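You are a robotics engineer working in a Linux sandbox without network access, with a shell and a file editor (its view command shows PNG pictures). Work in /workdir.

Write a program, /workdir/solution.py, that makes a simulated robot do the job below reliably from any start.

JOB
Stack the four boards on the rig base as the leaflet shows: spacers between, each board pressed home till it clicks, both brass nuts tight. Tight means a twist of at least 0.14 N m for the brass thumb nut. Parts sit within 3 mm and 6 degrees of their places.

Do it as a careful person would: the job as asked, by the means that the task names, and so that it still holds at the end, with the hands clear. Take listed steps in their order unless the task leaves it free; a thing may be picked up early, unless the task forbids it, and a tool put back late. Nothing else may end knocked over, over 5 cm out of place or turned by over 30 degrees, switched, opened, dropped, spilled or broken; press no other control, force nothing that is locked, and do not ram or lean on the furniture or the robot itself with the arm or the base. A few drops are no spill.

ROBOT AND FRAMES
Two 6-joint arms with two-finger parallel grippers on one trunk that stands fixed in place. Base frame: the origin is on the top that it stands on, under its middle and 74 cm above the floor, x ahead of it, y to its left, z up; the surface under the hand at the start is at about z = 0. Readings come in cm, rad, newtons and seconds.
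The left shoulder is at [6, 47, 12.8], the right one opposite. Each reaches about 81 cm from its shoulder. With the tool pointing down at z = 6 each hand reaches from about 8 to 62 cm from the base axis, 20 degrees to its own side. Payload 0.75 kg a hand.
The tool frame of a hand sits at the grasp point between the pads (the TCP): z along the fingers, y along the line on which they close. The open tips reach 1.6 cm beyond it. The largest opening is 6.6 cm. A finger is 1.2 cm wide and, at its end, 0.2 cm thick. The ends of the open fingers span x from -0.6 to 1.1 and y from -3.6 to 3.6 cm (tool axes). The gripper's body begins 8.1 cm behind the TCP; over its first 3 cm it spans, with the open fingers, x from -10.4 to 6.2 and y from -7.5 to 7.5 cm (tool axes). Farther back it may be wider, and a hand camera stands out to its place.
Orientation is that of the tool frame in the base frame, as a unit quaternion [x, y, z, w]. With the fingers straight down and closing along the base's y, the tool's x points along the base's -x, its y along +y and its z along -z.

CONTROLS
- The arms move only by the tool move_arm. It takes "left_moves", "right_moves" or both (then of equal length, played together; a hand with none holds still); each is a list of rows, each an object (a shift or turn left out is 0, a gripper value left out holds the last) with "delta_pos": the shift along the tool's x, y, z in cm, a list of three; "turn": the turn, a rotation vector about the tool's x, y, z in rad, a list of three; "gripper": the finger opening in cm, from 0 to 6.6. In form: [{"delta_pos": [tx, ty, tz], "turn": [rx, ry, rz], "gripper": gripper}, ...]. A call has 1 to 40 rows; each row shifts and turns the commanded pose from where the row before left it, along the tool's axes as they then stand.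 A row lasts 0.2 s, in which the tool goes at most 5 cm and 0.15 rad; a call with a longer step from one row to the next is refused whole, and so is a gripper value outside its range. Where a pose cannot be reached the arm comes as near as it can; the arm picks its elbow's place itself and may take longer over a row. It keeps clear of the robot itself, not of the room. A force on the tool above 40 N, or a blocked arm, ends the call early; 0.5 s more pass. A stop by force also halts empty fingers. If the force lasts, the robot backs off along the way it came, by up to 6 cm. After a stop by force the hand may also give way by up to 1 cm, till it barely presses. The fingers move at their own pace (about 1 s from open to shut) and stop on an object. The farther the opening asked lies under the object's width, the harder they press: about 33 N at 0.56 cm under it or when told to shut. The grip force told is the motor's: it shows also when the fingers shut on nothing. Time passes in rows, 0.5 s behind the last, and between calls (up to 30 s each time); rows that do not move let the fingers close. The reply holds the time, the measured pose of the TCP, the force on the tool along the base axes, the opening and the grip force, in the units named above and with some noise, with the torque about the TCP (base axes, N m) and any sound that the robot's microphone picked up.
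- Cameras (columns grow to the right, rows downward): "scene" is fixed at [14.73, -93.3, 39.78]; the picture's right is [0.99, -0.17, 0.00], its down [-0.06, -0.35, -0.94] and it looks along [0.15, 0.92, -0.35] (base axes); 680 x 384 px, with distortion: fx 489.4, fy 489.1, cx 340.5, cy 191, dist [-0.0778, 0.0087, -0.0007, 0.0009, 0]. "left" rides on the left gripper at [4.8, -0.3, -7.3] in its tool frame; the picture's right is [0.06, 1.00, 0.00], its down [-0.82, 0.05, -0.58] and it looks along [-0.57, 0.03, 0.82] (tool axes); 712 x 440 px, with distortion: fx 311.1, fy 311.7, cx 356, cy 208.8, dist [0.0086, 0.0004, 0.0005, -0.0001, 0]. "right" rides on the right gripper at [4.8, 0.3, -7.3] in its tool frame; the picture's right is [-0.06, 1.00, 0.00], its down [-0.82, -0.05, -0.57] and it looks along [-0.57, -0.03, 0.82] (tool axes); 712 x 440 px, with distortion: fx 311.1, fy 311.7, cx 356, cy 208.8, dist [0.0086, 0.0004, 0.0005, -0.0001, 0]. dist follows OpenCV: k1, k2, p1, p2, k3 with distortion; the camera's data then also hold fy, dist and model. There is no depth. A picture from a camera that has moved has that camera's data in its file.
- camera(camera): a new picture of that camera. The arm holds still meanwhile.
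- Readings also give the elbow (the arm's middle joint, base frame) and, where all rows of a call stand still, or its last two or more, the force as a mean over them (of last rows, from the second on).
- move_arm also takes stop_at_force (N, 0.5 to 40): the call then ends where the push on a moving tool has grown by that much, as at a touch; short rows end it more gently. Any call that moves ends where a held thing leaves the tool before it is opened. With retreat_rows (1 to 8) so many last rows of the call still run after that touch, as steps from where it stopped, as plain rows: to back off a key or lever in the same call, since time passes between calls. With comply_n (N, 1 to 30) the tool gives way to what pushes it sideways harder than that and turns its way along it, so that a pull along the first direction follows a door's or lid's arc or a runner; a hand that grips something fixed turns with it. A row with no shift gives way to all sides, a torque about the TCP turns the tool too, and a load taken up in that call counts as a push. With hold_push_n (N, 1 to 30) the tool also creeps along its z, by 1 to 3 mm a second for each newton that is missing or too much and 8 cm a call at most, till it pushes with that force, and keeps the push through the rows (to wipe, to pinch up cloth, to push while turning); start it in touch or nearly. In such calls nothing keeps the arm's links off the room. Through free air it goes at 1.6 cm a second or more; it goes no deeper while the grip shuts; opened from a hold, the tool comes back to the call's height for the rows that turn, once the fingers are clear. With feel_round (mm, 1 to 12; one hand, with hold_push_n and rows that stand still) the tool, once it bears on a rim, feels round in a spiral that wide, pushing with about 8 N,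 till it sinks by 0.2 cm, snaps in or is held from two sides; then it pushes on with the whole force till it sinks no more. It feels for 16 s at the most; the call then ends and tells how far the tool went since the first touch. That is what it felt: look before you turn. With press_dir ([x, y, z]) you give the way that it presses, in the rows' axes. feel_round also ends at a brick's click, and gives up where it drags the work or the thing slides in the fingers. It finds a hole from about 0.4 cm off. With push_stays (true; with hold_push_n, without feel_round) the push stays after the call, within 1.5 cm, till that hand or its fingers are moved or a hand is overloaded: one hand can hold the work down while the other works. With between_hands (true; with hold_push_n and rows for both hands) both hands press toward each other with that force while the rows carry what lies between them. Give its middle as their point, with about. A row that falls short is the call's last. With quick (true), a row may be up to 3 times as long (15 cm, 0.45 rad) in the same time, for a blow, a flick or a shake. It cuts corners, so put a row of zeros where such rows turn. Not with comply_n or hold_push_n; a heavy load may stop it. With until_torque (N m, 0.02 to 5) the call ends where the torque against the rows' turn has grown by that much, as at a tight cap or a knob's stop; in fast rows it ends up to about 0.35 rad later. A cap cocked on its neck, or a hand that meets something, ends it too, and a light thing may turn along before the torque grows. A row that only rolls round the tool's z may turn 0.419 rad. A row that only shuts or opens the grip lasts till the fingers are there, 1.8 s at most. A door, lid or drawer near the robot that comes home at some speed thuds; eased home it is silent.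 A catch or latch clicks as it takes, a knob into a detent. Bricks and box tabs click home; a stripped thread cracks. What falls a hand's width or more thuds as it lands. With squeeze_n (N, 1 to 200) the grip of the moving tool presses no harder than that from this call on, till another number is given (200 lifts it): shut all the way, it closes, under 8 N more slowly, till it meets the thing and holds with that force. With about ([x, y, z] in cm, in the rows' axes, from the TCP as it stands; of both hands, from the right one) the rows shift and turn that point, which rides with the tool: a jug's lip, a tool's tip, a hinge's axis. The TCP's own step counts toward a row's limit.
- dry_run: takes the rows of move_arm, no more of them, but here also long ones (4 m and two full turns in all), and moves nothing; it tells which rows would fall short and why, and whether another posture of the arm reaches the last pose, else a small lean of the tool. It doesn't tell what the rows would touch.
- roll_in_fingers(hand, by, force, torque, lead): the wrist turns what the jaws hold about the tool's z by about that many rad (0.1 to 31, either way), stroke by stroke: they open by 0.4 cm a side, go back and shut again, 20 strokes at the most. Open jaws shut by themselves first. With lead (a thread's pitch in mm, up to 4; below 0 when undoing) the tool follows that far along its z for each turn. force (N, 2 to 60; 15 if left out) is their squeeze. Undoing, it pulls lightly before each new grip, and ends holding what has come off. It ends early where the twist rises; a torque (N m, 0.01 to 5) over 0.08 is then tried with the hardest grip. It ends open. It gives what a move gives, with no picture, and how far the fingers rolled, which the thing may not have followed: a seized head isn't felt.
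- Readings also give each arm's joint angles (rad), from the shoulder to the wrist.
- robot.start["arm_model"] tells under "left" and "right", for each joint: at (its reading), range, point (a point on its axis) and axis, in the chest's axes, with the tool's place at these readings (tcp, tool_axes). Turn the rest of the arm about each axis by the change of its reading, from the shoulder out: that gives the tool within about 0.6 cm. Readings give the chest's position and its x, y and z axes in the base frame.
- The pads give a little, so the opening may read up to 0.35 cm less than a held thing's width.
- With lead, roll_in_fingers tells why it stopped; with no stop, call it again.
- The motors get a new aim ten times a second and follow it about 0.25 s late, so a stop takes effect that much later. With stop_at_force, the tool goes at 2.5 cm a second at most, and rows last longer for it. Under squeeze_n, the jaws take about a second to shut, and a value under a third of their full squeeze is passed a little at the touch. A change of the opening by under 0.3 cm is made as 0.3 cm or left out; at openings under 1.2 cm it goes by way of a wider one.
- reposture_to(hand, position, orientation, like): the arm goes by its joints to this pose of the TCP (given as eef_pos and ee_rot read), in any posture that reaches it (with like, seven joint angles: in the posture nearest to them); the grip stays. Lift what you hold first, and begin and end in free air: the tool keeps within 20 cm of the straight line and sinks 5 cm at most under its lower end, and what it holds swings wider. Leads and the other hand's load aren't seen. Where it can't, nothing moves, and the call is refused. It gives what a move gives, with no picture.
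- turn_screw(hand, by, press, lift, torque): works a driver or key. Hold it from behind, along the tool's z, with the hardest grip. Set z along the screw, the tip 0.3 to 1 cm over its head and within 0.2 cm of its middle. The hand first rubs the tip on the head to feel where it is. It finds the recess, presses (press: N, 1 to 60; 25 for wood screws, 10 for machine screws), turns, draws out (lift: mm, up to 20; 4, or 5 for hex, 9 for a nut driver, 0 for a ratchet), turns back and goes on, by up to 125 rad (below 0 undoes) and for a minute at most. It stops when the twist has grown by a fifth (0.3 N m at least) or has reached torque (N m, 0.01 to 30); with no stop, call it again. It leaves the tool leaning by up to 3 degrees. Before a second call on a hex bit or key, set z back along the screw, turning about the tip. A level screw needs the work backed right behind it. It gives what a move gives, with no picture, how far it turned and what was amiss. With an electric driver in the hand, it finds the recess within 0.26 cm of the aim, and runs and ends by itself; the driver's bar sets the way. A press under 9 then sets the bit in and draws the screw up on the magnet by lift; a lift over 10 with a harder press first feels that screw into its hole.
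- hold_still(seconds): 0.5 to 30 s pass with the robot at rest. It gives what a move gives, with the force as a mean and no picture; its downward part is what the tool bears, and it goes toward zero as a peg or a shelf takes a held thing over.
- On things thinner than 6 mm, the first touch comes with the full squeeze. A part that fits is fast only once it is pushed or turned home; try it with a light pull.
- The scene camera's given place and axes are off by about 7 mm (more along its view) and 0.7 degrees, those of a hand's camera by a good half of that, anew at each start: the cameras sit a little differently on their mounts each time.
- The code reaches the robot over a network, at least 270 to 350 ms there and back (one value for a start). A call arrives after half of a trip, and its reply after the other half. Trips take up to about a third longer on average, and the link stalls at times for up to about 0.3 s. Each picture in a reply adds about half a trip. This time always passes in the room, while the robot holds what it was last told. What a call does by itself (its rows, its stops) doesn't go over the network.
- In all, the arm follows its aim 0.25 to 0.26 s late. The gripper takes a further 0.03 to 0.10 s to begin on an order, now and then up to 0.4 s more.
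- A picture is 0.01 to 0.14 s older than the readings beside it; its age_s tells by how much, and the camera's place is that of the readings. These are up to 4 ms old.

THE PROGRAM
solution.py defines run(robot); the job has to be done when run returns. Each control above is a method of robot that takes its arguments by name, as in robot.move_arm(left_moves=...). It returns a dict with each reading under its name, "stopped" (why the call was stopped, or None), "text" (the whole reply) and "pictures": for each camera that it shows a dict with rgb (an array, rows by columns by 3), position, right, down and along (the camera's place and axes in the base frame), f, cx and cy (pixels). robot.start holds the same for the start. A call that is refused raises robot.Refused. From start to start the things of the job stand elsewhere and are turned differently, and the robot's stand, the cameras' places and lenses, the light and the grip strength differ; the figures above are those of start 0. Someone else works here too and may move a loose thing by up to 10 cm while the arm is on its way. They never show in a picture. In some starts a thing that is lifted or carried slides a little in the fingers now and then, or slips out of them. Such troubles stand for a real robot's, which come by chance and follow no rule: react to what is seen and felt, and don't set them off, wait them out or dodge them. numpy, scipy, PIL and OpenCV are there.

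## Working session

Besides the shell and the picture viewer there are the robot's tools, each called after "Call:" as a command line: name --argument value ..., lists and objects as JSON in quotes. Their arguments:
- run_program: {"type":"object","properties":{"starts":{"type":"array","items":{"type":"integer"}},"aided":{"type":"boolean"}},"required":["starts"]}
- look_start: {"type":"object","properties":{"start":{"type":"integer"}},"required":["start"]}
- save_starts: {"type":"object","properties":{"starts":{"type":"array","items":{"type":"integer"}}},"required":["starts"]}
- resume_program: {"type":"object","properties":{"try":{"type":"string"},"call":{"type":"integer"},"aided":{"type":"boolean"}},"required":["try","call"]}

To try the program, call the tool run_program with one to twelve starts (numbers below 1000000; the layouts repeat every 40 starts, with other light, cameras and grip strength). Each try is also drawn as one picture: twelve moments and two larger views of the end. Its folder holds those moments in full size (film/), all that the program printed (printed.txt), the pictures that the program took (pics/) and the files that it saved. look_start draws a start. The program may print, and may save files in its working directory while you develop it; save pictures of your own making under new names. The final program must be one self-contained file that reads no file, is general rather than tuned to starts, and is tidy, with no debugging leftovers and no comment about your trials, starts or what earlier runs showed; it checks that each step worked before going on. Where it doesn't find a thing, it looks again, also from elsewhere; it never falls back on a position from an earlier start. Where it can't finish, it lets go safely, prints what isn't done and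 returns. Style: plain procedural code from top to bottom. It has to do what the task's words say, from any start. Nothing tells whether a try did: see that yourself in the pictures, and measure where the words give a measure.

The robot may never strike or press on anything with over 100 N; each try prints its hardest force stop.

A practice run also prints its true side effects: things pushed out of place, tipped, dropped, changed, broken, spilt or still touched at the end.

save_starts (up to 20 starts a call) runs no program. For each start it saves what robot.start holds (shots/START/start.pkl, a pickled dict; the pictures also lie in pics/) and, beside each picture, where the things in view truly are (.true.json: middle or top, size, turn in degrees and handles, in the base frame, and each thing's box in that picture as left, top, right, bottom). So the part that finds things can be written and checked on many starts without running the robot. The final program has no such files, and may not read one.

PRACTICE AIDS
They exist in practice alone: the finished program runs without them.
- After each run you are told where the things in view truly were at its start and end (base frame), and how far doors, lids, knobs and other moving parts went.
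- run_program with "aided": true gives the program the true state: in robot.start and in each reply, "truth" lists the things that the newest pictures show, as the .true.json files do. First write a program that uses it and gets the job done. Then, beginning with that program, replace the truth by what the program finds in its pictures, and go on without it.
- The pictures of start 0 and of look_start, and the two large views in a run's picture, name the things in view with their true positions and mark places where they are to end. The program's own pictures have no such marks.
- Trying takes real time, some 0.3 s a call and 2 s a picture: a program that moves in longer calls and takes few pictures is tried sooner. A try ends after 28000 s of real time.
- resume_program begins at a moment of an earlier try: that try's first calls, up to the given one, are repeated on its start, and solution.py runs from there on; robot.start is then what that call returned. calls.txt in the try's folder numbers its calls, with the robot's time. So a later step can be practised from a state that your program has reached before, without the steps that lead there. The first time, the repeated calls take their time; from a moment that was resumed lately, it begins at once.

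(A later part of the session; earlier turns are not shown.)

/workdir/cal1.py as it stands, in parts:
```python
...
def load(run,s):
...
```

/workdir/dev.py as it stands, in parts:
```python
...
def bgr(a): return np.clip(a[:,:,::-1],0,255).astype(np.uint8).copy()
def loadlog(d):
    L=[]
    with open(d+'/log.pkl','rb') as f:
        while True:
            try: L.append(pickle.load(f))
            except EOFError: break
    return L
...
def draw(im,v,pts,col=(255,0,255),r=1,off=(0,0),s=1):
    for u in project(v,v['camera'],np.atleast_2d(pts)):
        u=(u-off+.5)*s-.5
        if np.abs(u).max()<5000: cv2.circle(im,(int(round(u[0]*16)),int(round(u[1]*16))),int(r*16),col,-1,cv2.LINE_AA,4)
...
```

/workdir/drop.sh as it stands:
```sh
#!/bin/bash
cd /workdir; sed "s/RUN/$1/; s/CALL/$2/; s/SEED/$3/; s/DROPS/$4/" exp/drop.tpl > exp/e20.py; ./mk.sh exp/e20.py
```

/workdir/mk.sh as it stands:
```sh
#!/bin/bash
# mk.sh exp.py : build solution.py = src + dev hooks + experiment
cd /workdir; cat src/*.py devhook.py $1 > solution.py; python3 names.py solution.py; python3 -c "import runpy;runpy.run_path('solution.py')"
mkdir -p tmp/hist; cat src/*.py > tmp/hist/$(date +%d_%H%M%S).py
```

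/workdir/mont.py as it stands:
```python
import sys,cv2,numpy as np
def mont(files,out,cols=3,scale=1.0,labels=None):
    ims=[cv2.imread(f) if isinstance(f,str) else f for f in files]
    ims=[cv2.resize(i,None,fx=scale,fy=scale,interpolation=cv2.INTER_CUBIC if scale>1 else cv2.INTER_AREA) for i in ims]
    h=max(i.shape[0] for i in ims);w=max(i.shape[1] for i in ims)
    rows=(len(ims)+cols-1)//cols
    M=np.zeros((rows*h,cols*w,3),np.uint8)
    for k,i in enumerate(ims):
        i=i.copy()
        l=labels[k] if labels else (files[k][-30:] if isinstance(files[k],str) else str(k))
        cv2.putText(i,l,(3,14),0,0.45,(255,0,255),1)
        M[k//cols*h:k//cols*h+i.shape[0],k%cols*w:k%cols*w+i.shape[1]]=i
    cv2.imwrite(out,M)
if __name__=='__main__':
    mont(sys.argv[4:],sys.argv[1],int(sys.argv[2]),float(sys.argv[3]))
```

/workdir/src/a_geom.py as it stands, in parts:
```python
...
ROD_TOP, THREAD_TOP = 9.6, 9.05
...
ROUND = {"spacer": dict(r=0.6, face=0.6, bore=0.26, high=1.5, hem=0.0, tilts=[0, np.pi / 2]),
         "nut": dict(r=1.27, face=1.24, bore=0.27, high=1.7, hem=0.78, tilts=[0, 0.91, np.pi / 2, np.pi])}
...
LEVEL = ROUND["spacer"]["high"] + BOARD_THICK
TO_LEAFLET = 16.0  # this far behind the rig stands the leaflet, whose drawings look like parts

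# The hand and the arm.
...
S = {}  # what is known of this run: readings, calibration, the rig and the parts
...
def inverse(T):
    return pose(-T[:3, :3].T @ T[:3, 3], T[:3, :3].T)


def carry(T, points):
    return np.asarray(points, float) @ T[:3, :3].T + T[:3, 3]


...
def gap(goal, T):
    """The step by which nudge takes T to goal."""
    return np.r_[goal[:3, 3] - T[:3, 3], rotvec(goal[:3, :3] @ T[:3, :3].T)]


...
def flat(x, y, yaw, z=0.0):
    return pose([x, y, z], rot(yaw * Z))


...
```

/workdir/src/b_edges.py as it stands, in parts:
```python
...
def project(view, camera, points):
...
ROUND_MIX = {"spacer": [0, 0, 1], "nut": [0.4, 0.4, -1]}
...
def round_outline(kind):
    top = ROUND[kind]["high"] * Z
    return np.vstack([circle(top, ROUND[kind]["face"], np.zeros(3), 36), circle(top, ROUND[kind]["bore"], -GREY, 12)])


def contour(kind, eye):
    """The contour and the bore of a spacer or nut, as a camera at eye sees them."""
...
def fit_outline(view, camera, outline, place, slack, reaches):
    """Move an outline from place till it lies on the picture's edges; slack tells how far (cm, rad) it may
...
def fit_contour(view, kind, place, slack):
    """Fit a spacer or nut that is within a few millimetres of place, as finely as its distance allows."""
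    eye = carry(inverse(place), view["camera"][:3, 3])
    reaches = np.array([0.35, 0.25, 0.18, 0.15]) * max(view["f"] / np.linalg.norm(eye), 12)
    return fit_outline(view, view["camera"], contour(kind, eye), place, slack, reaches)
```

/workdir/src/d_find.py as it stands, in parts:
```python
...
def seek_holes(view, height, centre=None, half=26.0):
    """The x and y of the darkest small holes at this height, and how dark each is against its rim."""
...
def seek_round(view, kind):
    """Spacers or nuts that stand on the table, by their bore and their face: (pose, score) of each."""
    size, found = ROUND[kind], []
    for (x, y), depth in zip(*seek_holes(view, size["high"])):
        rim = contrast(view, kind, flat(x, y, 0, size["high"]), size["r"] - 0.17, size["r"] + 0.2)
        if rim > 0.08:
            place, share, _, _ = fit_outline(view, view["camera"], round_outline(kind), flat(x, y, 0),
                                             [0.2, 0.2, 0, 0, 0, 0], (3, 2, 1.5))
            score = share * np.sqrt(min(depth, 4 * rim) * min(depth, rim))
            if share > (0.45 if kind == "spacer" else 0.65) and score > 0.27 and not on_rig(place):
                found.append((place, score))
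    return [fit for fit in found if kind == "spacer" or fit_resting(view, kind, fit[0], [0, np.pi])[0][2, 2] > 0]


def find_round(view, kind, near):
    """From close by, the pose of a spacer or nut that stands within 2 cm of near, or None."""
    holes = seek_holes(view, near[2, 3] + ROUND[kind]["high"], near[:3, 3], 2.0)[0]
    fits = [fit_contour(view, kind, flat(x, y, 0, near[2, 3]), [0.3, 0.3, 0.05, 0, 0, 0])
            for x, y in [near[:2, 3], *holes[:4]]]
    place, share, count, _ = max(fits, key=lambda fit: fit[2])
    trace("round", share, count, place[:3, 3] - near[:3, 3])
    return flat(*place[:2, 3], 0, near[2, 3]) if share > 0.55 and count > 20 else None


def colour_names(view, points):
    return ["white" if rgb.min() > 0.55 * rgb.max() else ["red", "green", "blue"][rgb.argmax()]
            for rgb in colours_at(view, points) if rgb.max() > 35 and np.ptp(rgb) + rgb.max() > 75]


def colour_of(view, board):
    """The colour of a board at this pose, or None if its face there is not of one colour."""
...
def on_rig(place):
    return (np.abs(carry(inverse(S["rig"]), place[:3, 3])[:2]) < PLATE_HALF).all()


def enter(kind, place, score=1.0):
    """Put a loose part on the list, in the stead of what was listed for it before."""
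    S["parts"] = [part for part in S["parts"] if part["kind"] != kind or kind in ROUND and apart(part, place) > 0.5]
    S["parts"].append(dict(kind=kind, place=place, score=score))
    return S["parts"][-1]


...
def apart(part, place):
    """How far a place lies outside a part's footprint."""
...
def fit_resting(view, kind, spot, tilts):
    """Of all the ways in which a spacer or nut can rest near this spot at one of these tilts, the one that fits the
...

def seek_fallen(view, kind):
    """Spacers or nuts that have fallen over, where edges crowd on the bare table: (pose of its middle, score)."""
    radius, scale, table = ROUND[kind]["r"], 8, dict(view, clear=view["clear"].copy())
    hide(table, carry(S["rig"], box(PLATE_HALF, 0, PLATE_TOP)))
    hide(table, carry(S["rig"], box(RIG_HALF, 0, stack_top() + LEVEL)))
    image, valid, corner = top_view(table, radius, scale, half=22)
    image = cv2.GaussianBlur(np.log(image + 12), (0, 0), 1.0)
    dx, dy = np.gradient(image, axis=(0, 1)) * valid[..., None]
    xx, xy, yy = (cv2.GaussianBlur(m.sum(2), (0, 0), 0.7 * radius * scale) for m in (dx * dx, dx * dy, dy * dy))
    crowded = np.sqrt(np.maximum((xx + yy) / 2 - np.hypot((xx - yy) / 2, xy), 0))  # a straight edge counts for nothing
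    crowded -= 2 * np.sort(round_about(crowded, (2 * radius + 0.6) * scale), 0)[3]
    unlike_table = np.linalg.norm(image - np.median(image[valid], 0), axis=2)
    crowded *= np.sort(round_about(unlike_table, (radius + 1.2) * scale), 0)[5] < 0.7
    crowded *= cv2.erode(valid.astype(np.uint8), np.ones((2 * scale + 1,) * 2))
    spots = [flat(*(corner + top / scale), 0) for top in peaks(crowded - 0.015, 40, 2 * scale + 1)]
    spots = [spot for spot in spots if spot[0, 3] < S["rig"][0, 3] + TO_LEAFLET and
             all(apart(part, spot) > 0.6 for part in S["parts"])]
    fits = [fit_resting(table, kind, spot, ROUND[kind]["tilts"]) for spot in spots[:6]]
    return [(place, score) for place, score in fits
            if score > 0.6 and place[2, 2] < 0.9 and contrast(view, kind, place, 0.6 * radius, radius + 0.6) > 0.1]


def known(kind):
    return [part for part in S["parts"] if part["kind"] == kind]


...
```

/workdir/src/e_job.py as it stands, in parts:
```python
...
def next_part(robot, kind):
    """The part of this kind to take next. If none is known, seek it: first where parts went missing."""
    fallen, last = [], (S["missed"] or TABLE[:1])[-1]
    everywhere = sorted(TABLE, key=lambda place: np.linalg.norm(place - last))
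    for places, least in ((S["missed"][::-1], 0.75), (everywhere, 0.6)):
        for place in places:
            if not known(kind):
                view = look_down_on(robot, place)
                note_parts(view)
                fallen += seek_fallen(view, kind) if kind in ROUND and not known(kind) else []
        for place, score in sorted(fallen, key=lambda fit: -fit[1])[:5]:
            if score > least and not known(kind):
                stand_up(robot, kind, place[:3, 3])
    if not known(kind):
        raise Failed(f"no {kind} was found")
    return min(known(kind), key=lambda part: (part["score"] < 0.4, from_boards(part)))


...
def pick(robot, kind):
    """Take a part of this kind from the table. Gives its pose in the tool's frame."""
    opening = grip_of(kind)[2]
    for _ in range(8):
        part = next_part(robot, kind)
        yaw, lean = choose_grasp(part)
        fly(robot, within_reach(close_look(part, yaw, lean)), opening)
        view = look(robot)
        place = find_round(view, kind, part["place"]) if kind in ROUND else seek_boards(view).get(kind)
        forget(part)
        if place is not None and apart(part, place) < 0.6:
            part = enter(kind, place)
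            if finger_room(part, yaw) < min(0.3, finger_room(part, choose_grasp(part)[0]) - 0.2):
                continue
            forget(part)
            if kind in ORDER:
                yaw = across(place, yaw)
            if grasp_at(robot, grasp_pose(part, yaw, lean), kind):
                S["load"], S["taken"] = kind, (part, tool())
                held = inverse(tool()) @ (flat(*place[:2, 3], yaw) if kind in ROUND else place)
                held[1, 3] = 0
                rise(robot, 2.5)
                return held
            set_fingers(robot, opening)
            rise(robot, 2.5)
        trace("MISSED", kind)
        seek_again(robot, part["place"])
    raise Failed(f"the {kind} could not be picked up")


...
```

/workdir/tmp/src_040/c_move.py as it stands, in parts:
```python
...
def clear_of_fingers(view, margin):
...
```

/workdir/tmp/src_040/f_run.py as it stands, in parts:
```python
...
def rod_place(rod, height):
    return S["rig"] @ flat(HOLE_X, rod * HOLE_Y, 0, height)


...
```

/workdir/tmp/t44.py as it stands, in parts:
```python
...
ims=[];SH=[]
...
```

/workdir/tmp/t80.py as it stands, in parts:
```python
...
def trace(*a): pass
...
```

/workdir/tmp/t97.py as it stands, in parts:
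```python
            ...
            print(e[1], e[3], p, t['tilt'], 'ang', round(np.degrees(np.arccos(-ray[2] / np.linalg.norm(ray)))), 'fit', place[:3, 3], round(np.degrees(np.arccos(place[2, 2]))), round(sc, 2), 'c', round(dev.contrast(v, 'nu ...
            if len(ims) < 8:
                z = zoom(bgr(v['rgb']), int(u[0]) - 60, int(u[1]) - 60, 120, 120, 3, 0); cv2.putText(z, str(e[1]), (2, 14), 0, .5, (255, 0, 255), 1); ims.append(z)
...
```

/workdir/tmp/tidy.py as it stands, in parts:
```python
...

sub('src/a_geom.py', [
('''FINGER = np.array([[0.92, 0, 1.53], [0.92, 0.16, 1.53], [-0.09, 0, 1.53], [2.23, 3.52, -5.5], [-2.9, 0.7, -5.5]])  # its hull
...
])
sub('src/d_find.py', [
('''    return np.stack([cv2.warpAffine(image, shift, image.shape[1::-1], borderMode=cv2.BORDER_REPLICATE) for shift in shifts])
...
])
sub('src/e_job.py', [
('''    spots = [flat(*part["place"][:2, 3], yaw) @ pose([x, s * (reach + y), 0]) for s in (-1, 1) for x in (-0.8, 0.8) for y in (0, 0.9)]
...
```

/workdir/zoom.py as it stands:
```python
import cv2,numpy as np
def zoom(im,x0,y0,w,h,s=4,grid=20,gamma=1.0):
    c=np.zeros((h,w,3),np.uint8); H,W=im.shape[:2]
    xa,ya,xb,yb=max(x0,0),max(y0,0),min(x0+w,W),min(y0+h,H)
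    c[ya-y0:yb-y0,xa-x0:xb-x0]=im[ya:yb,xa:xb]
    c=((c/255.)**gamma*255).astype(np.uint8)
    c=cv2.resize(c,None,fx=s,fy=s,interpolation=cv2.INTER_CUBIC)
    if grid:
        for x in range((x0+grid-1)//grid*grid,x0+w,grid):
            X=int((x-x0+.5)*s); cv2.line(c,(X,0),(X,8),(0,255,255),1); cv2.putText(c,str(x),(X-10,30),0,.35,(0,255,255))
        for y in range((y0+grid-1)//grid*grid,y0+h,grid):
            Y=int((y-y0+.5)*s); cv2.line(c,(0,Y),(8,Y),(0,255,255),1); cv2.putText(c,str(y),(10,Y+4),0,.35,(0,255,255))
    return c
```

View /workdir/tmp/o.png

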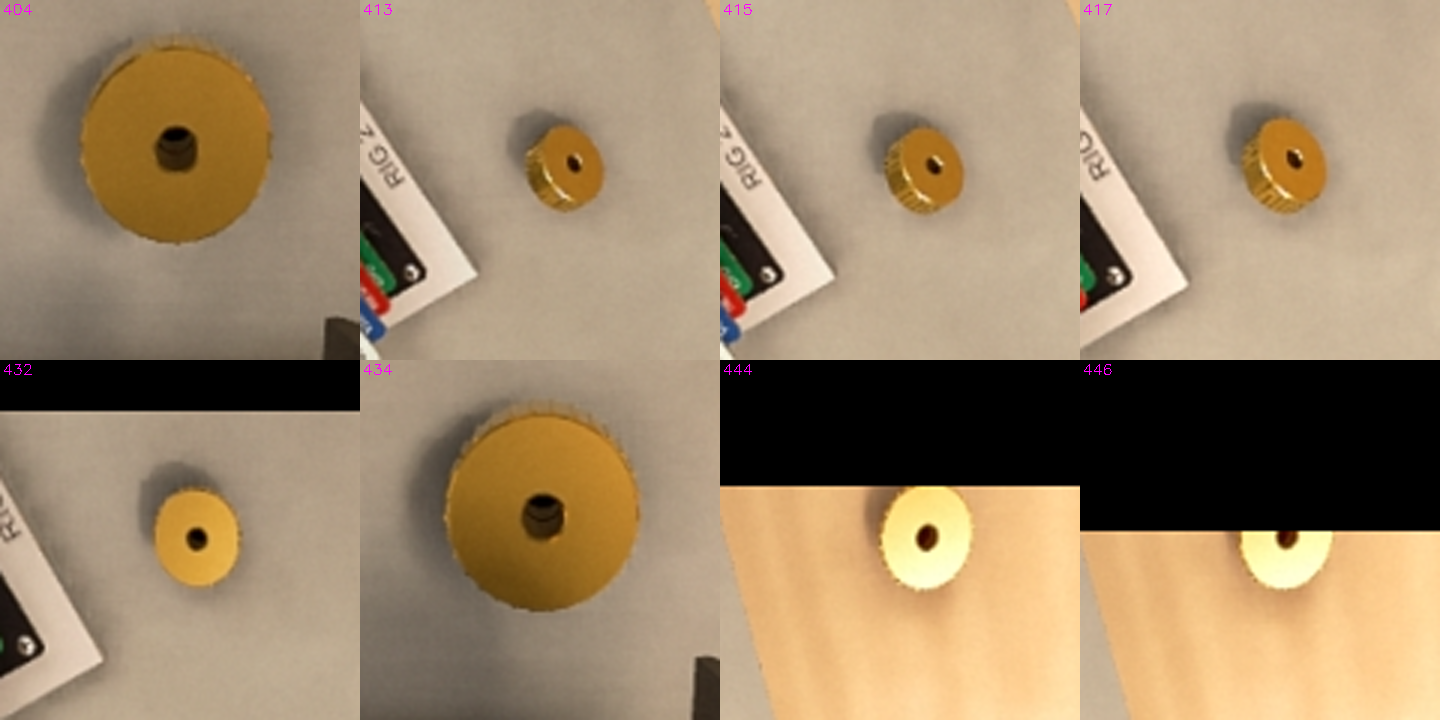

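```bash
cd /workdir; cat > tmp/t98.py <<'EOF'
import sys; sys.path.insert(0,'/workdir')
import dev; from dev import *
dev.trace = lambda *a: None
d = glob.glob(f'/workdir/runs/049_*')[0]; L = loadlog(d); ims = []
for e in L:
    if e[0] != 'view' or e[1] not in (434, 454, 458): continue
    S.update(e[4]); v = dict(e[2]); v['rgb'] = cv2.imdecode(v['rgb'], 1).astype(np.float32); v['clear'] = clear_of_fingers(v, 5)
    near = known('nut')[0]['place']
    for mix in ([0.4, 0.4, -1], [0, 0, 0]):
        ROUND_MIX['nut'] = mix
        place, share, count, _ = fit_contour(v, 'nut', near, [0.3, 0.3, 0.05, 0, 0, 0]); print(e[1], mix, place[:3, 3], share, count)
        u = project(v, v['camera'], carry(place, 1.3 * Z)); off = (int(u[0]) - 60, int(u[1]) - 60); z = zoom(bgr(v['rgb']), *off, 120, 120, 4, 0)
        draw(z, v, carry(place, dev.contour('nut', carry(inverse(place), v['camera'][:3, 3]))[:, :3]), off=off, s=4); ims.append(z)
mont([ims[k] for k in (0, 2, 4, 1, 3, 5)], '/workdir/tmp/o.png', 3, 1, labels=[' '] * 99)
EOF
python3 tmp/t98.py
```

```text
434 [0.4, 0.4, -1] [ 21.13 -16.74  -0.06] 0.8 32
434 [0, 0, 0] [ 21.14 -16.74  -0.06] 0.875 35
454 [0.4, 0.4, -1] [  9.5  -13.6   -0.01] 0.5 20
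454 [0, 0, 0] [  9.49 -13.63  -0.04] 0.525 21
458 [0.4, 0.4, -1] [  9.48 -13.61  -0.01] 0.45 18
458 [0, 0, 0] [  9.48 -13.62  -0.05] 0.625 25
```

View /workdir/tmp/o.png

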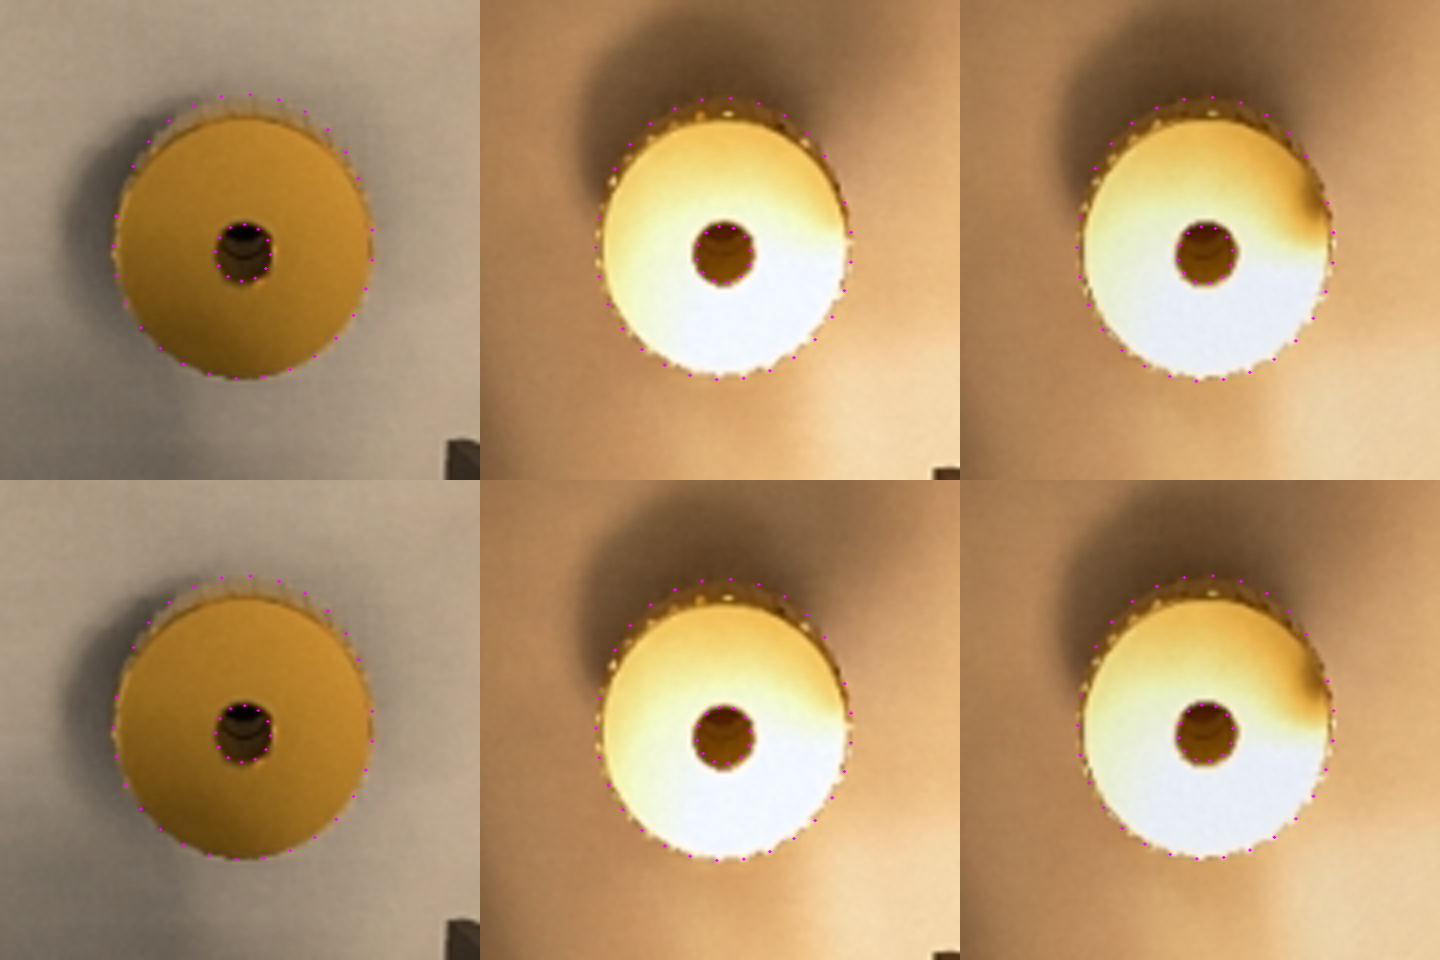

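```bash
cd /workdir; cat > tmp/t99.py <<'EOF'
import sys; sys.path.insert(0,'/workdir')
import dev; from dev import *
dev.trace = lambda *a: None
def face(v, kind, near):
    holes = seek_holes(v, near[2, 3] + ROUND[kind]["high"], near[:3, 3], 2.0)[0]
    fits = [fit_outline(v, v['camera'], round_outline(kind), flat(x, y, 0, near[2, 3]), [0.3, 0.3, 0.05, 0, 0, 0], (8, 5, 4, 3)) for x, y in [near[:2, 3], *holes[:4]]]
    return max(fits, key=lambda f: f[2])
R = {}
for d in glob.glob('/workdir/runs/049_*') + glob.glob('/workdir/runs/048_*') + sorted(glob.glob('/workdir/runs/037_*'))[:8]:
    for e in loadlog(d):
        if e[0] != 'view': continue
        S.update(e[4]); lv = S['level']
        if e[3] not in ('pick', 'is_in_place', 'tighten') or lv < 3: continue
        v = dict(e[2]); v['rgb'] = cv2.imdecode(v['rgb'], 1).astype(np.float32); v['clear'] = clear_of_fingers(v, 5)
        if e[3] == 'pick' and v['tool'][2, 3] < 9 and v['opening'] < 5:
            kind = 'nut' if lv == 4 else 'spacer'
            if not known(kind): continue
            near = min(known(kind), key=lambda q: np.linalg.norm(q['place'][:2, 3] - v['tool'][:2, 3]))['place']
            a = find_round(v, kind, near); b = face(v, kind, near); c = [p for p, s in seek_round(v, kind) if np.hypot(*gap(p, near)[:2]) < 2]
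            R.setdefault(('table', kind, a is not None), []).append([b[1], b[2], np.hypot(*gap(b[0], a if a is not None else near)[:2]), len(c), np.hypot(*gap(c[0], b[0])[:2]) if c else 0])
        elif e[3] == 'is_in_place' and lv == 3:
            for rod in (-1, 1):
                b = face(v, 'nut', rod_place(rod, THREAD_TOP)); R.setdefault(('no nut',), []).append([b[1], b[2]])
        elif e[3] == 'tighten':
            rod = np.sign(carry(inverse(S['rig']), v['tool'][:3, 3])[1]); near = rod_place(rod, THREAD_TOP - .25)
            a = find_round(v, 'nut', near); b = face(v, 'nut', near)
            R.setdefault(('rod', a is not None), []).append([b[1], b[2], np.hypot(*gap(b[0], a if a is not None else near)[:2])])
for k, r in R.items(): print(k, len(r)); print(np.percentile(r, [0, 50, 100], axis=0), np.mean(r, 0))
EOF
OMP_NUM_THREADS=1 python3 tmp/t99.py
```

```text
('table', 'nut', True) 25
[[ 0.81 39.    0.    0.    0.  ]
 [ 0.92 44.    0.03  1.    0.01]
 [ 1.   48.    0.06  1.    0.06]] [ 0.92 44.    0.03  0.84  0.02]
('table', 'nut', False) 8
[[ 0.83 40.    0.02  0.    0.  ]
 [ 0.94 45.    0.04  0.    0.  ]
 [ 1.   48.    0.06  0.    0.  ]] [ 0.93 44.75  0.04  0.    0.  ]
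('table', 'spacer', True) 17
[[ 0.77 37.    0.    0.    0.  ]
 [ 0.96 46.    0.    1.    0.01]
 [ 1.   48.    0.01  1.    0.02]] [ 0.94 44.88  0.    0.82  0.01]
('no nut',) 48
[[ 0.   0. ]
 [ 0.3 13. ]
 [ 0.5 19. ]] [ 0.31 14.02]
('rod', True) 116
[[ 0.58 28.    0.02]
 [ 0.81 39.    0.04]
 [ 0.92 44.    0.09]] [ 0.8  38.48  0.04]
```

```bash
cd /workdir; python3 - <<'EOF'
p='src/d_find.py'; s=open(p).read()
old=s[s.index('def find_round('):s.index('def colour_names')]
new='''def find_round(view, kind, near):
    """From close by, the pose of a spacer or nut that stands within 2 cm of near, or None. Where glare or shade
    blurs its contour, its top face serves."""
    holes, slack = seek_holes(view, near[2, 3] + ROUND[kind]["high"], near[:3, 3], 2.0)[0], [0.3, 0.3, 0.05, 0, 0, 0]
    guesses = [flat(x, y, 0, near[2, 3]) for x, y in [near[:2, 3], *holes[:4]]]
    contours = [fit_contour(view, kind, guess, slack) for guess in guesses]
    faces = [fit_outline(view, view["camera"], round_outline(kind), guess, slack, (8, 5, 4, 3)) for guess in guesses]
    for fits, least in ((contours, 0.55), (faces, 0.7)):
        place, share, count, _ = max(fits, key=lambda fit: fit[2])
        trace("round", share, count, place[:3, 3] - near[:3, 3])
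        if share > least and count > 38 * least:
            return flat(*place[:2, 3], 0, near[2, 3])
    return None


'''
s=s.replace(old,new)
open(p,'w').write(s)
EOF
./drop.sh 037_start1083 402 5 8
```

```text
undefined: [] unused: ['copy', 'own', 'time']
```

Call:
resume_program --try "037_start1083" --call 402 --aided true

```text
start 1083: the program ran to its end; ended at 1123 s after 175 calls; force stops 1, the hardest at 43 N; side effects: kit chips was pushed out of place; picture: runs/050_start1083/film.png
truly, at the start (base frame, cm): nylon spacer middle [17.7, -17.0, 0.8], turned 66.0 degrees; nylon spacer middle [24.1, -33.2, 0.8], turned -101.0 degrees; nylon spacer middle [13.3, -14.7, 0.8], turned -16.0 degrees; nylon spacer middle [17.4, -22.8, 0.8], turned -34.0 degrees; nylon spacer middle [14.2, -7.7, 0.8], turned -103.0 degrees; nylon spacer middle [10.5, -29.7, 0.8], turned -118.0 degrees; nylon spacer middle [23.0, 3.1, 0.8], turned 173.0 degrees; nylon spacer middle [31.2, -32.7, 0.8], turned -124.0 degrees; green rig board middle [37.4, -40.4, 1.1], turned -80.0 degrees; red rig board middle [28.9, -5.1, 1.1], turned -86.0 degrees; blue rig board middle [27.1, -40.8, 1.1], turned -90.0 degrees; white rig board middle [38.8, -6.7, 1.1], turned -91.0 degrees; brass thumb nut middle [21.8, -17.7, 0.9], turned -65.0 degrees; brass thumb nut middle [21.8, -24.0, 0.9], turned -88.0 degrees; thumb nut middle [23.0, 36.2, 11.4], turned -90.0 degrees; processor card middle [23.0, 33.2, 6.6], turned -90.0 degrees
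truly, at the end (base frame, cm): green rig board middle [30.6, -22.1, 3.5], turned -91.0 degrees; red rig board middle [30.6, -22.1, 5.2], turned -91.0 degrees; blue rig board middle [30.6, -22.1, 6.9], turned -91.0 degrees; white rig board middle [30.6, -22.1, 8.6], turned -91.0 degrees; brass thumb nut middle [29.9, -26.3, 9.5], turned -71.0 degrees; brass thumb nut middle [12.3, -29.4, 0.9], turned -78.0 degrees; thumb nut middle [23.0, 36.2, 11.4], turned -90.0 degrees; pink chip case middle [20.2, -75.6, 1.0], turned -50.0 degrees; black cartridge middle [22.0, -67.6, 0.9], turned -84.0 degrees; processor card middle [23.0, 33.2, 6.6], turned -90.0 degrees; white kit box left back ear middle [20.3, -83.2, 0.2], turned to 0.0 degrees (shut 90.0, open 0.0); cage lid middle [23.0, 29.0, 11.5], turned -90.0 degrees; card stand middle [22.0, 44.0, 2.2], turned -90.0 degrees; new card middle [23.0, 30.4, 6.6], turned -90.0 degrees; white kit box left side middle [10.8, -83.2, 0.2], turned to 0.0 degrees (shut 90.0, open 0.0); white kit box left lid wing middle [29.7, -84.2, 0.2], turned to 0.0 degrees (shut 90.0, open 0.0)
truly, parts that move: white kit box left back ear turns from 90 (shut) to 0 (open) degrees: 0 at the start, 0 to 0 on the way, 0 at the end; white kit box left lid wing turns from 90 (shut) to 0 (open) degrees: 0 at the start, 0 to 0 on the way, 0 at the end; white kit box left side turns from 90 (shut) to 0 (open) degrees: 0 at the start, 0 to 0 on the way, 0 at the end; white kit box back wall turns from 90 (shut) to 0 (open) degrees: -0 at the start, -0 to -0 on the way, -0 at the end; white kit box lid turns from 90 (shut) to 0 (open) degrees: 0 at the start, 0 to 0 on the way, 0 at the end; white kit box left front ear turns from 90 (shut) to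 0 (open) degrees: -0 at the start, -0 to -0 on the way, -0 at the end
```

```bash
cd /workdir; grep '==\|stand_up\|MISSED\|!\|fallen' runs/050*/trace.txt | cut -c1-260
```

```text
409 == PICKED after 7
414 == DROPPED from [ 21.24 -16.49   5.55] [([22.8, -16.5, 0.9], 0)] known 1
422 == PICKED after 8
427 == DROPPED from [ 10.66 -13.04   5.96] [([10.1, -13.4, 0.9], 0)] known 0
444 == PICKED after 17
449 == DROPPED from [ 13.77 -15.19   4.19] [([14.8, -15.7, 1.0], 52)] known 0
451 stand_up nut t 844.8
   453 fallen [(array([ 14.06, -15.51,   1.21]), array([-0.39,  0.68,  0.61]), np.float64(0.99))]
   465 fallen []
465 stand_up nut t 874.4
   467 fallen []
474 == PICKED after 25
479 == DROPPED from [ 22.19 -30.69   6.12] [([22.5, -30.7, 1.2], 90)] known 0
481 stand_up nut t 908.9
   483 fallen [(array([ 22.1 , -30.99,   1.18]), array([ 0.34, -0.94,  0.  ]), np.float64(0.98)), (array([ 22.05, -30.96,   1.18]), array([ 0.34, -0.94,  0.  ]), np.float64(0.96))]
   496 fallen []
503 == PICKED after 24
508 == DROPPED from [ 13.28 -30.77   6.8 ] [([12.3, -29.4, 0.9], 180)] known 0
558 stand_up nut t 1075.5
   560 fallen []
560 stand_up nut t 1081.1
   562 fallen [(array([ 21.06, -74.69,   1.18]), array([-0.87, -0.5 ,  0.  ]), np.float64(0.72))]
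  ! 571 move_arm None stopped in row 3 (right hand): the force on the tool passed its limit at 43 N (the readings are from after the 4.28
   577 fallen []
== FAIL se Failed(f"no {kind} was found")
```

View /workdir/runs/050_start1083/film.png

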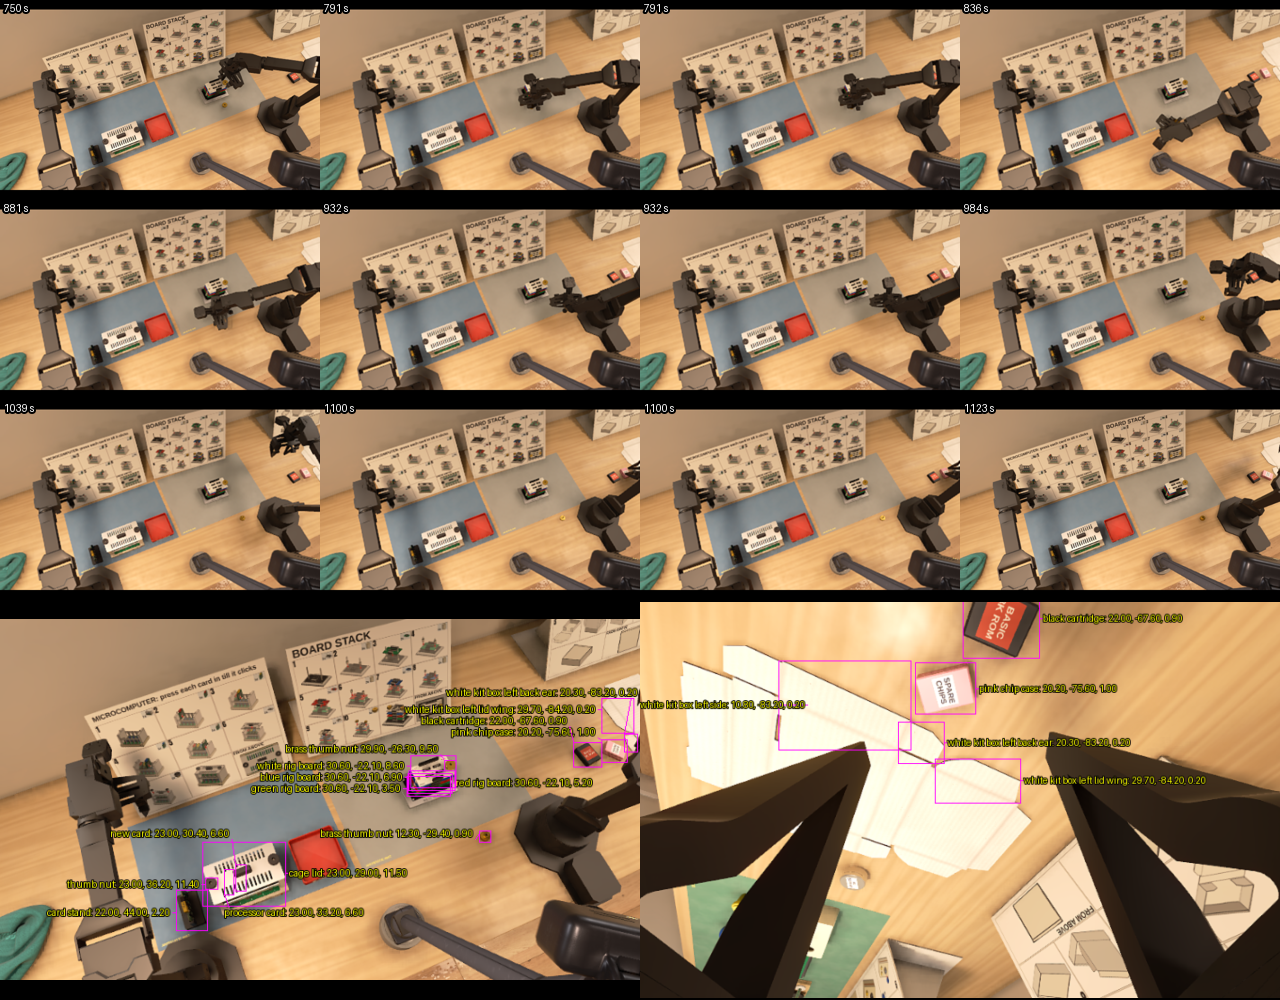

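```bash
cd /workdir; sed -i 's/            if len(ims) < 8:/            if len(ims) < 8 and 0 < u[0] < 712 and 0 < u[1] < 440:/' tmp/t97.py; OMP_NUM_THREADS=1 python3 tmp/t97.py 050 508 562 | cut -c1-220
```

```text
508 put_on [ 12.3 -29.4   0.9] 180 ang 9 fit [ 11.8  -29.4    0.46] 180 0.88 c 0.46 seek [(array([ 11.73, -29.48]), 0.89)]
510 next_part [ 12.3 -29.4   0.9] 180 ang 8 fit [ 11.7  -29.4    1.24] 0 0.86 c 0.41 seek []
512 next_part [ 12.3 -29.4   0.9] 180 ang 7 fit [ 13.7  -28.     1.21] 52 0.05 c 0 seek []
514 next_part [ 12.3 -29.4   0.9] 180 ang 9 fit [ 10.9  -30.8    1.24] 0 0.02 c 0 seek []
516 next_part [ 12.3 -29.4   0.9] 180 ang 22 fit [ 11.7  -29.4    0.46] 180 0.93 c 0.38 seek [(array([ 11.66, -29.47]), 0.93)]
518 next_part [ 12.3 -29.4   0.9] 180 ang 17 fit [ 11.7  -29.5    0.46] 180 0.98 c 0.61 seek []
520 next_part [ 12.3 -29.4   0.9] 180 ang 20 fit [ 10.9  -30.8    1.24] 0 0.02 c 0 seek []
522 next_part [ 12.3 -29.4   0.9] 180 ang 23 fit [ 10.9  -30.8    1.24] 0 0.02 c 0 seek []
524 next_part [ 12.3 -29.4   0.9] 180 ang 26 fit [ 10.9  -30.8    1.24] 0 0.02 c 0 seek []
526 next_part [ 12.3 -29.4   0.9] 180 ang 32 fit [ 11.9  -30.1    1.18] 90 0.37 c 0 seek []
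528 next_part [ 12.3 -29.4   0.9] 180 ang 29 fit [ 10.9  -30.8    1.24] 0 0.02 c 0 seek []
530 next_part [ 12.3 -29.4   0.9] 180 ang 33 fit [ 10.9  -30.8    1.24] 0 0.02 c 0 seek []
532 next_part [ 12.3 -29.4   0.9] 180 ang 36 fit [ 10.9  -30.8    1.24] 0 0.02 c 0 seek []
534 next_part [ 12.3 -29.4   0.9] 180 ang 40 fit [ 10.9  -30.8    1.24] 0 0.02 c 0 seek []
536 next_part [ 12.3 -29.4   0.9] 180 ang 39 fit [ 10.9  -30.8    1.24] 0 0.02 c 0 seek [(array([1.84, 1.03]), 0.71)]
538 next_part [ 12.3 -29.4   0.9] 180 ang 37 fit [ 10.9  -30.8    1.24] 0 0.02 c 0 seek []
540 next_part [ 12.3 -29.4   0.9] 180 ang 38 fit [ 10.9  -30.8    1.24] 0 0.02 c 0 seek []
542 next_part [ 12.3 -29.4   0.9] 180 ang 38 fit [ 10.9  -30.8    1.24] 0 0.02 c 0 seek [(array([ 22.93, -74.03]), 0.61)]
544 next_part [ 12.3 -29.4   0.9] 180 ang 40 fit [ 10.9  -30.8    1.24] 0 0.02 c 0 seek []
546 next_part [ 12.3 -29.4   0.9] 180 ang 41 fit [ 10.9  -30.8    1.24] 0 0.02 c 0 seek []
548 next_part [ 12.3 -29.4   0.9] 180 ang 43 fit [ 10.9  -30.8    1.24] 0 0.02 c 0 seek []
550 next_part [ 12.3 -29.4   0.9] 180 ang 45 fit [ 10.9  -30.8    1.24] 0 0.02 c 0 seek []
552 next_part [ 12.3 -29.4   0.9] 180 ang 45 fit [ 10.9  -30.8    1.24] 0 0.02 c 0 seek []
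554 next_part [ 12.3 -29.4   0.9] 180 ang 49 fit [ 10.9  -30.8    1.24] 0 0.02 c 0 seek []
556 next_part [ 12.3 -29.4   0.9] 180 ang 50 fit [ 10.9  -30.8    1.24] 0 0.02 c 0 seek []
558 next_part [ 12.3 -29.4   0.9] 180 ang 51 fit [ 10.9  -30.8    1.24] 0 0.02 c 0 seek []
560 stand_up [ 12.3 -29.4   0.9] 180 ang 36 fit [ 10.9  -30.8    1.24] 0 0.02 c 0 seek []
562 stand_up [ 12.3 -29.4   0.9] 180 ang 54 fit [ 10.9  -30.8    1.24] 0 0.02 c 0 seek [(array([ 21.06, -74.69]), 0.72)]
```

View /workdir/tmp/o.png

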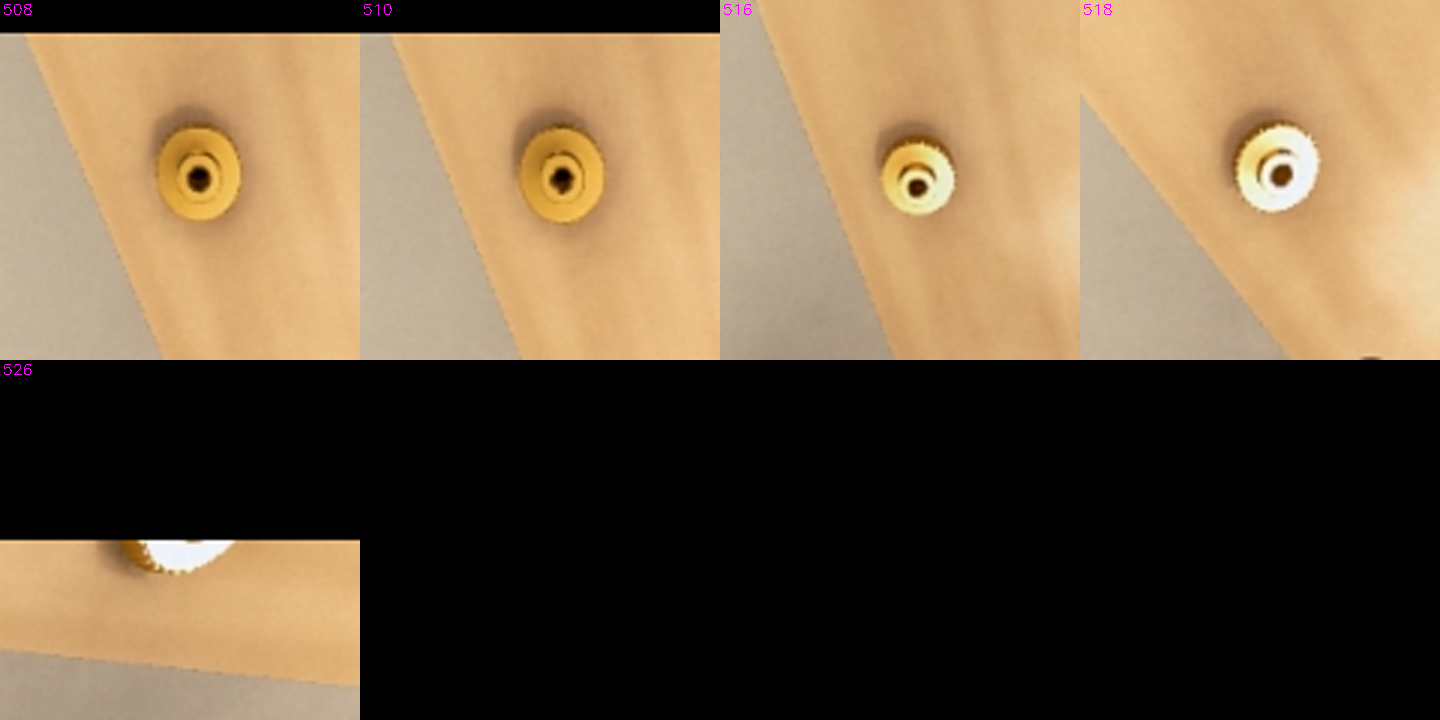

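```bash
cd /workdir; python3 - <<'EOF'
import sys; sys.path.insert(0,'/workdir')
from dev import *
for e in loadlog(glob.glob('/workdir/runs/050_*')[0]):
    if e[0]=='view' and e[1] in (516,518): print(e[1], [(p['kind'], p['place'][:2,3]) for p in e[4]['parts']])
import json
W=[]
for f in sorted(glob.glob('/workdir/shots/*/pics/*scene.true.json')):
    T=json.load(open(f)); T=T if isinstance(T,list) else T.get('things', T)
    rig=[t for t in T if t['name']=='rig base']
    if not rig: continue
    r=np.array(rig[0]['centre'])
    for t in T:
        if 'centre' in t: W.append((t['name'], *(np.array(t['centre'])-r)[:2]))
for n in sorted({w[0] for w in W}):
    a=np.array([w[1:] for w in W if w[0]==n])
    if np.abs(a[:,1]).min()<50: print(n,len(a),a.min(0),a.max(0))
EOF
```

```text
516 []
518 [('spacer', array([ 11.75, -29.36]))]
black cartridge 4 [ -8.5 -45.6] [ -8.5 -45.6]
blue rig board 10 [ -3.4 -21.1] [  0.2 -14.1]
brass thumb nut 20 [-17.1  -4.3] [-8.7  6.2]
green rig board 10 [  6.1 -19.1] [10.7 -7.1]
leaflet 4 [24.  -2.4] [28.5 51. ]
nylon spacer 59 [-21.8 -25.4] [ 0.7 23.2]
red rig board 10 [-3.5 14.5] [-1.3 19. ]
red tray 5 [-7.2 33.4] [-7.2 33.4]
rig base 10 [0. 0.] [0. 0.]
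serial card 1 [-7.5 46.8] [-7.5 46.8]
thumb nut 8 [-7.5 43.8] [-7.5 58.2]
white rig board 10 [ 5.6 11. ] [11.3 19.7]
```

```bash
cd /workdir; python3 - <<'EOF'
p='src/a_geom.py'; s=open(p).read()
s=s.replace('''TO_LEAFLET = 16.0  # this far behind the rig stands the leaflet, whose drawings look like parts
''','''WORK_AREA = (16.0, 30.0)  # how far behind and beside the rig a fallen part is sought: other things stand beyond
''')
open(p,'w').write(s)
p='src/d_find.py'; s=open(p).read()
s=s.replace('''    spots = [spot for spot in spots if spot[0, 3] < S["rig"][0, 3] + TO_LEAFLET and
             all(apart(part, spot) > 0.6 for part in S["parts"])]
''','''    spots = [spot for spot in spots if in_work_area(spot) and
             all(apart(part, spot) > 0.6 for part in S["parts"] if part["kind"] != "spacer")]
''')
s=s.replace('''def enter(kind''','''def in_work_area(place):
    behind, beside = gap(place, S["rig"])[:2]
    return behind < WORK_AREA[0] and abs(beside) < WORK_AREA[1]


def enter(kind''')
s=s.replace('''            if share > (0.45 if kind == "spacer" else 0.65) and score > 0.27 and not on_rig(place):
                found.append((place, score))
    return [fit for fit in found if kind == "spacer" or fit_resting(view, kind, fit[0], [0, np.pi])[0][2, 2] > 0]
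''','''            if share > (0.45 if kind == "spacer" else 0.65) and score > 0.27 and not on_rig(place):
                found.append((place, score))
    return [(place, score) for place, score in found if not is_upside_down(view, kind, place)]
''')
s=s.replace('''def seek_fallen(''','''def is_upside_down(view, kind, place):
    return kind == "nut" and fit_resting(view, kind, place, [0, np.pi])[0][2, 2] < 0


def seek_fallen(''')
s=s.replace('if score > 0.6 and place[2, 2] < 0.9','if score > 0.66 and place[2, 2] < 0.9')
open(p,'w').write(s)
p='src/e_job.py'; s=open(p).read()
s=s.replace('''        if place is not None and apart(part, place) < 0.6:''','''        if place is not None and apart(part, place) < 0.6 and not is_upside_down(view, kind, place):''')
s=s.replace('((S["missed"][::-1], 0.75), (everywhere, 0.6))','((S["missed"][::-1], 0.75), (everywhere, 0))')
open(p,'w').write(s)
EOF
sed -n '/^def next_part/,/^def forget/p' src/e_job.py
```

```text
def next_part(robot, kind):
    """The part of this kind to take next. If none is known, seek it: first where parts went missing."""
    fallen, last = [], (S["missed"] or TABLE[:1])[-1]
    everywhere = sorted(TABLE, key=lambda place: np.linalg.norm(place - last))
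    for places, least in ((S["missed"][::-1], 0.75), (everywhere, 0)):
        for place in places:
            if not known(kind):
                view = look_down_on(robot, place)
                note_parts(view)
                fallen += seek_fallen(view, kind) if kind in ROUND and not known(kind) else []
        for place, score in sorted(fallen, key=lambda fit: -fit[1])[:5]:
            if score > least and not known(kind):
                stand_up(robot, kind, place[:3, 3])
    if not known(kind):
        raise Failed(f"no {kind} was found")
    return min(known(kind), key=lambda part: (part["score"] < 0.4, from_boards(part)))


def forget(part):
```

```bash
cd /workdir; ./drop.sh 037_start1083 402 5 10
```

```text
undefined: [] unused: ['copy', 'own', 'time']
```

Call:
resume_program --try "037_start1083" --call 402 --aided true

```text
start 1083: the program ran to its end; ended at 1107 s after 175 calls; force stops 0; side effects: stack nut is still touched; picture: runs/051_start1083/film.png
truly, at the start (base frame, cm): nylon spacer middle [17.7, -17.0, 0.8], turned 66.0 degrees; nylon spacer middle [24.1, -33.2, 0.8], turned -101.0 degrees; nylon spacer middle [13.3, -14.7, 0.8], turned -16.0 degrees; nylon spacer middle [17.4, -22.8, 0.8], turned -34.0 degrees; nylon spacer middle [14.2, -7.7, 0.8], turned -103.0 degrees; nylon spacer middle [10.5, -29.7, 0.8], turned -118.0 degrees; nylon spacer middle [23.0, 3.1, 0.8], turned 173.0 degrees; nylon spacer middle [31.2, -32.7, 0.8], turned -124.0 degrees; green rig board middle [37.4, -40.4, 1.1], turned -80.0 degrees; red rig board middle [28.9, -5.1, 1.1], turned -86.0 degrees; blue rig board middle [27.1, -40.8, 1.1], turned -90.0 degrees; white rig board middle [38.8, -6.7, 1.1], turned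 -91.0 degrees; brass thumb nut middle [21.8, -17.7, 0.9], turned -65.0 degrees; brass thumb nut middle [21.8, -24.0, 0.9], turned -88.0 degrees; thumb nut middle [23.0, 36.2, 11.4], turned -90.0 degrees; processor card middle [23.0, 33.2, 6.6], turned -90.0 degrees
truly, at the end (base frame, cm): green rig board middle [30.6, -22.1, 3.5], turned -91.0 degrees; red rig board middle [30.6, -22.1, 5.2], turned -91.0 degrees; blue rig board middle [30.6, -22.1, 6.9], turned -91.0 degrees; white rig board middle [30.6, -22.1, 8.6], turned -91.0 degrees; brass thumb nut middle [29.9, -26.3, 9.5], turned -71.0 degrees; brass thumb nut middle [16.0, -14.1, 0.9], turned -173.0 degrees; rig base middle [30.6, -22.1, 4.8], turned -91.0 degrees; thumb nut middle [23.0, 36.2, 11.4], turned -90.0 degrees; red tray middle [23.3, 11.4, 1.3], turned -90.0 degrees; processor card middle [23.0, 33.2, 6.6], turned -90.0 degrees; cage lid middle [23.0, 29.0, 11.5], turned -90.0 degrees; card stand middle [22.0, 44.0, 2.2], turned -90.0 degrees; new card middle [23.0, 30.4, 6.6], turned -90.0 degrees; leaflet middle [59.0, 29.0, 13.3], turned -90.0 degrees; program card middle [23.0, 27.6, 6.6], turned -90.0 degrees; card cage middle [23.0, 29.0, 5.8], turned -90.0 degrees
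```

```bash
cd /workdir; grep '==\|stand_up\|MISSED\|!' runs/051*/trace.txt | cut -c1-160; ./drop.sh 037_start1414 405 7 10
```

```text
409 == PICKED after 7
414 == DROPPED from [ 21.24 -16.49   5.55] [([22.8, -16.5, 0.9], 0)] known 1
422 == PICKED after 8
427 == DROPPED from [ 10.66 -13.04   5.96] [([10.2, -13.4, 0.9], 0)] known 0
443 == PICKED after 16
448 == DROPPED from [ 13.77 -15.19   4.19] [([14.6, -15.4, 1.2], 90)] known 0
450 stand_up nut t 842.5
472 == PICKED after 24
477 == DROPPED from [ 22.19 -30.69   6.12] [([22.3, -30.7, 1.2], 90)] known 0
479 stand_up nut t 905.3
505 == PICKED after 28
510 == DROPPED from [ 13.28 -30.77   6.8 ] [([11.9, -28.6, 0.9], 180)] known 0
512 stand_up nut t 974.0
547 == PICKED after 37
552 == DROPPED from [ 15.57 -14.17   5.67] [([16.0, -14.3, 1.2], 90)] known 0
554 stand_up nut t 1060.2
== FAIL "a place is out of reach")
undefined: [] unused: ['copy', 'own', 'time']
```

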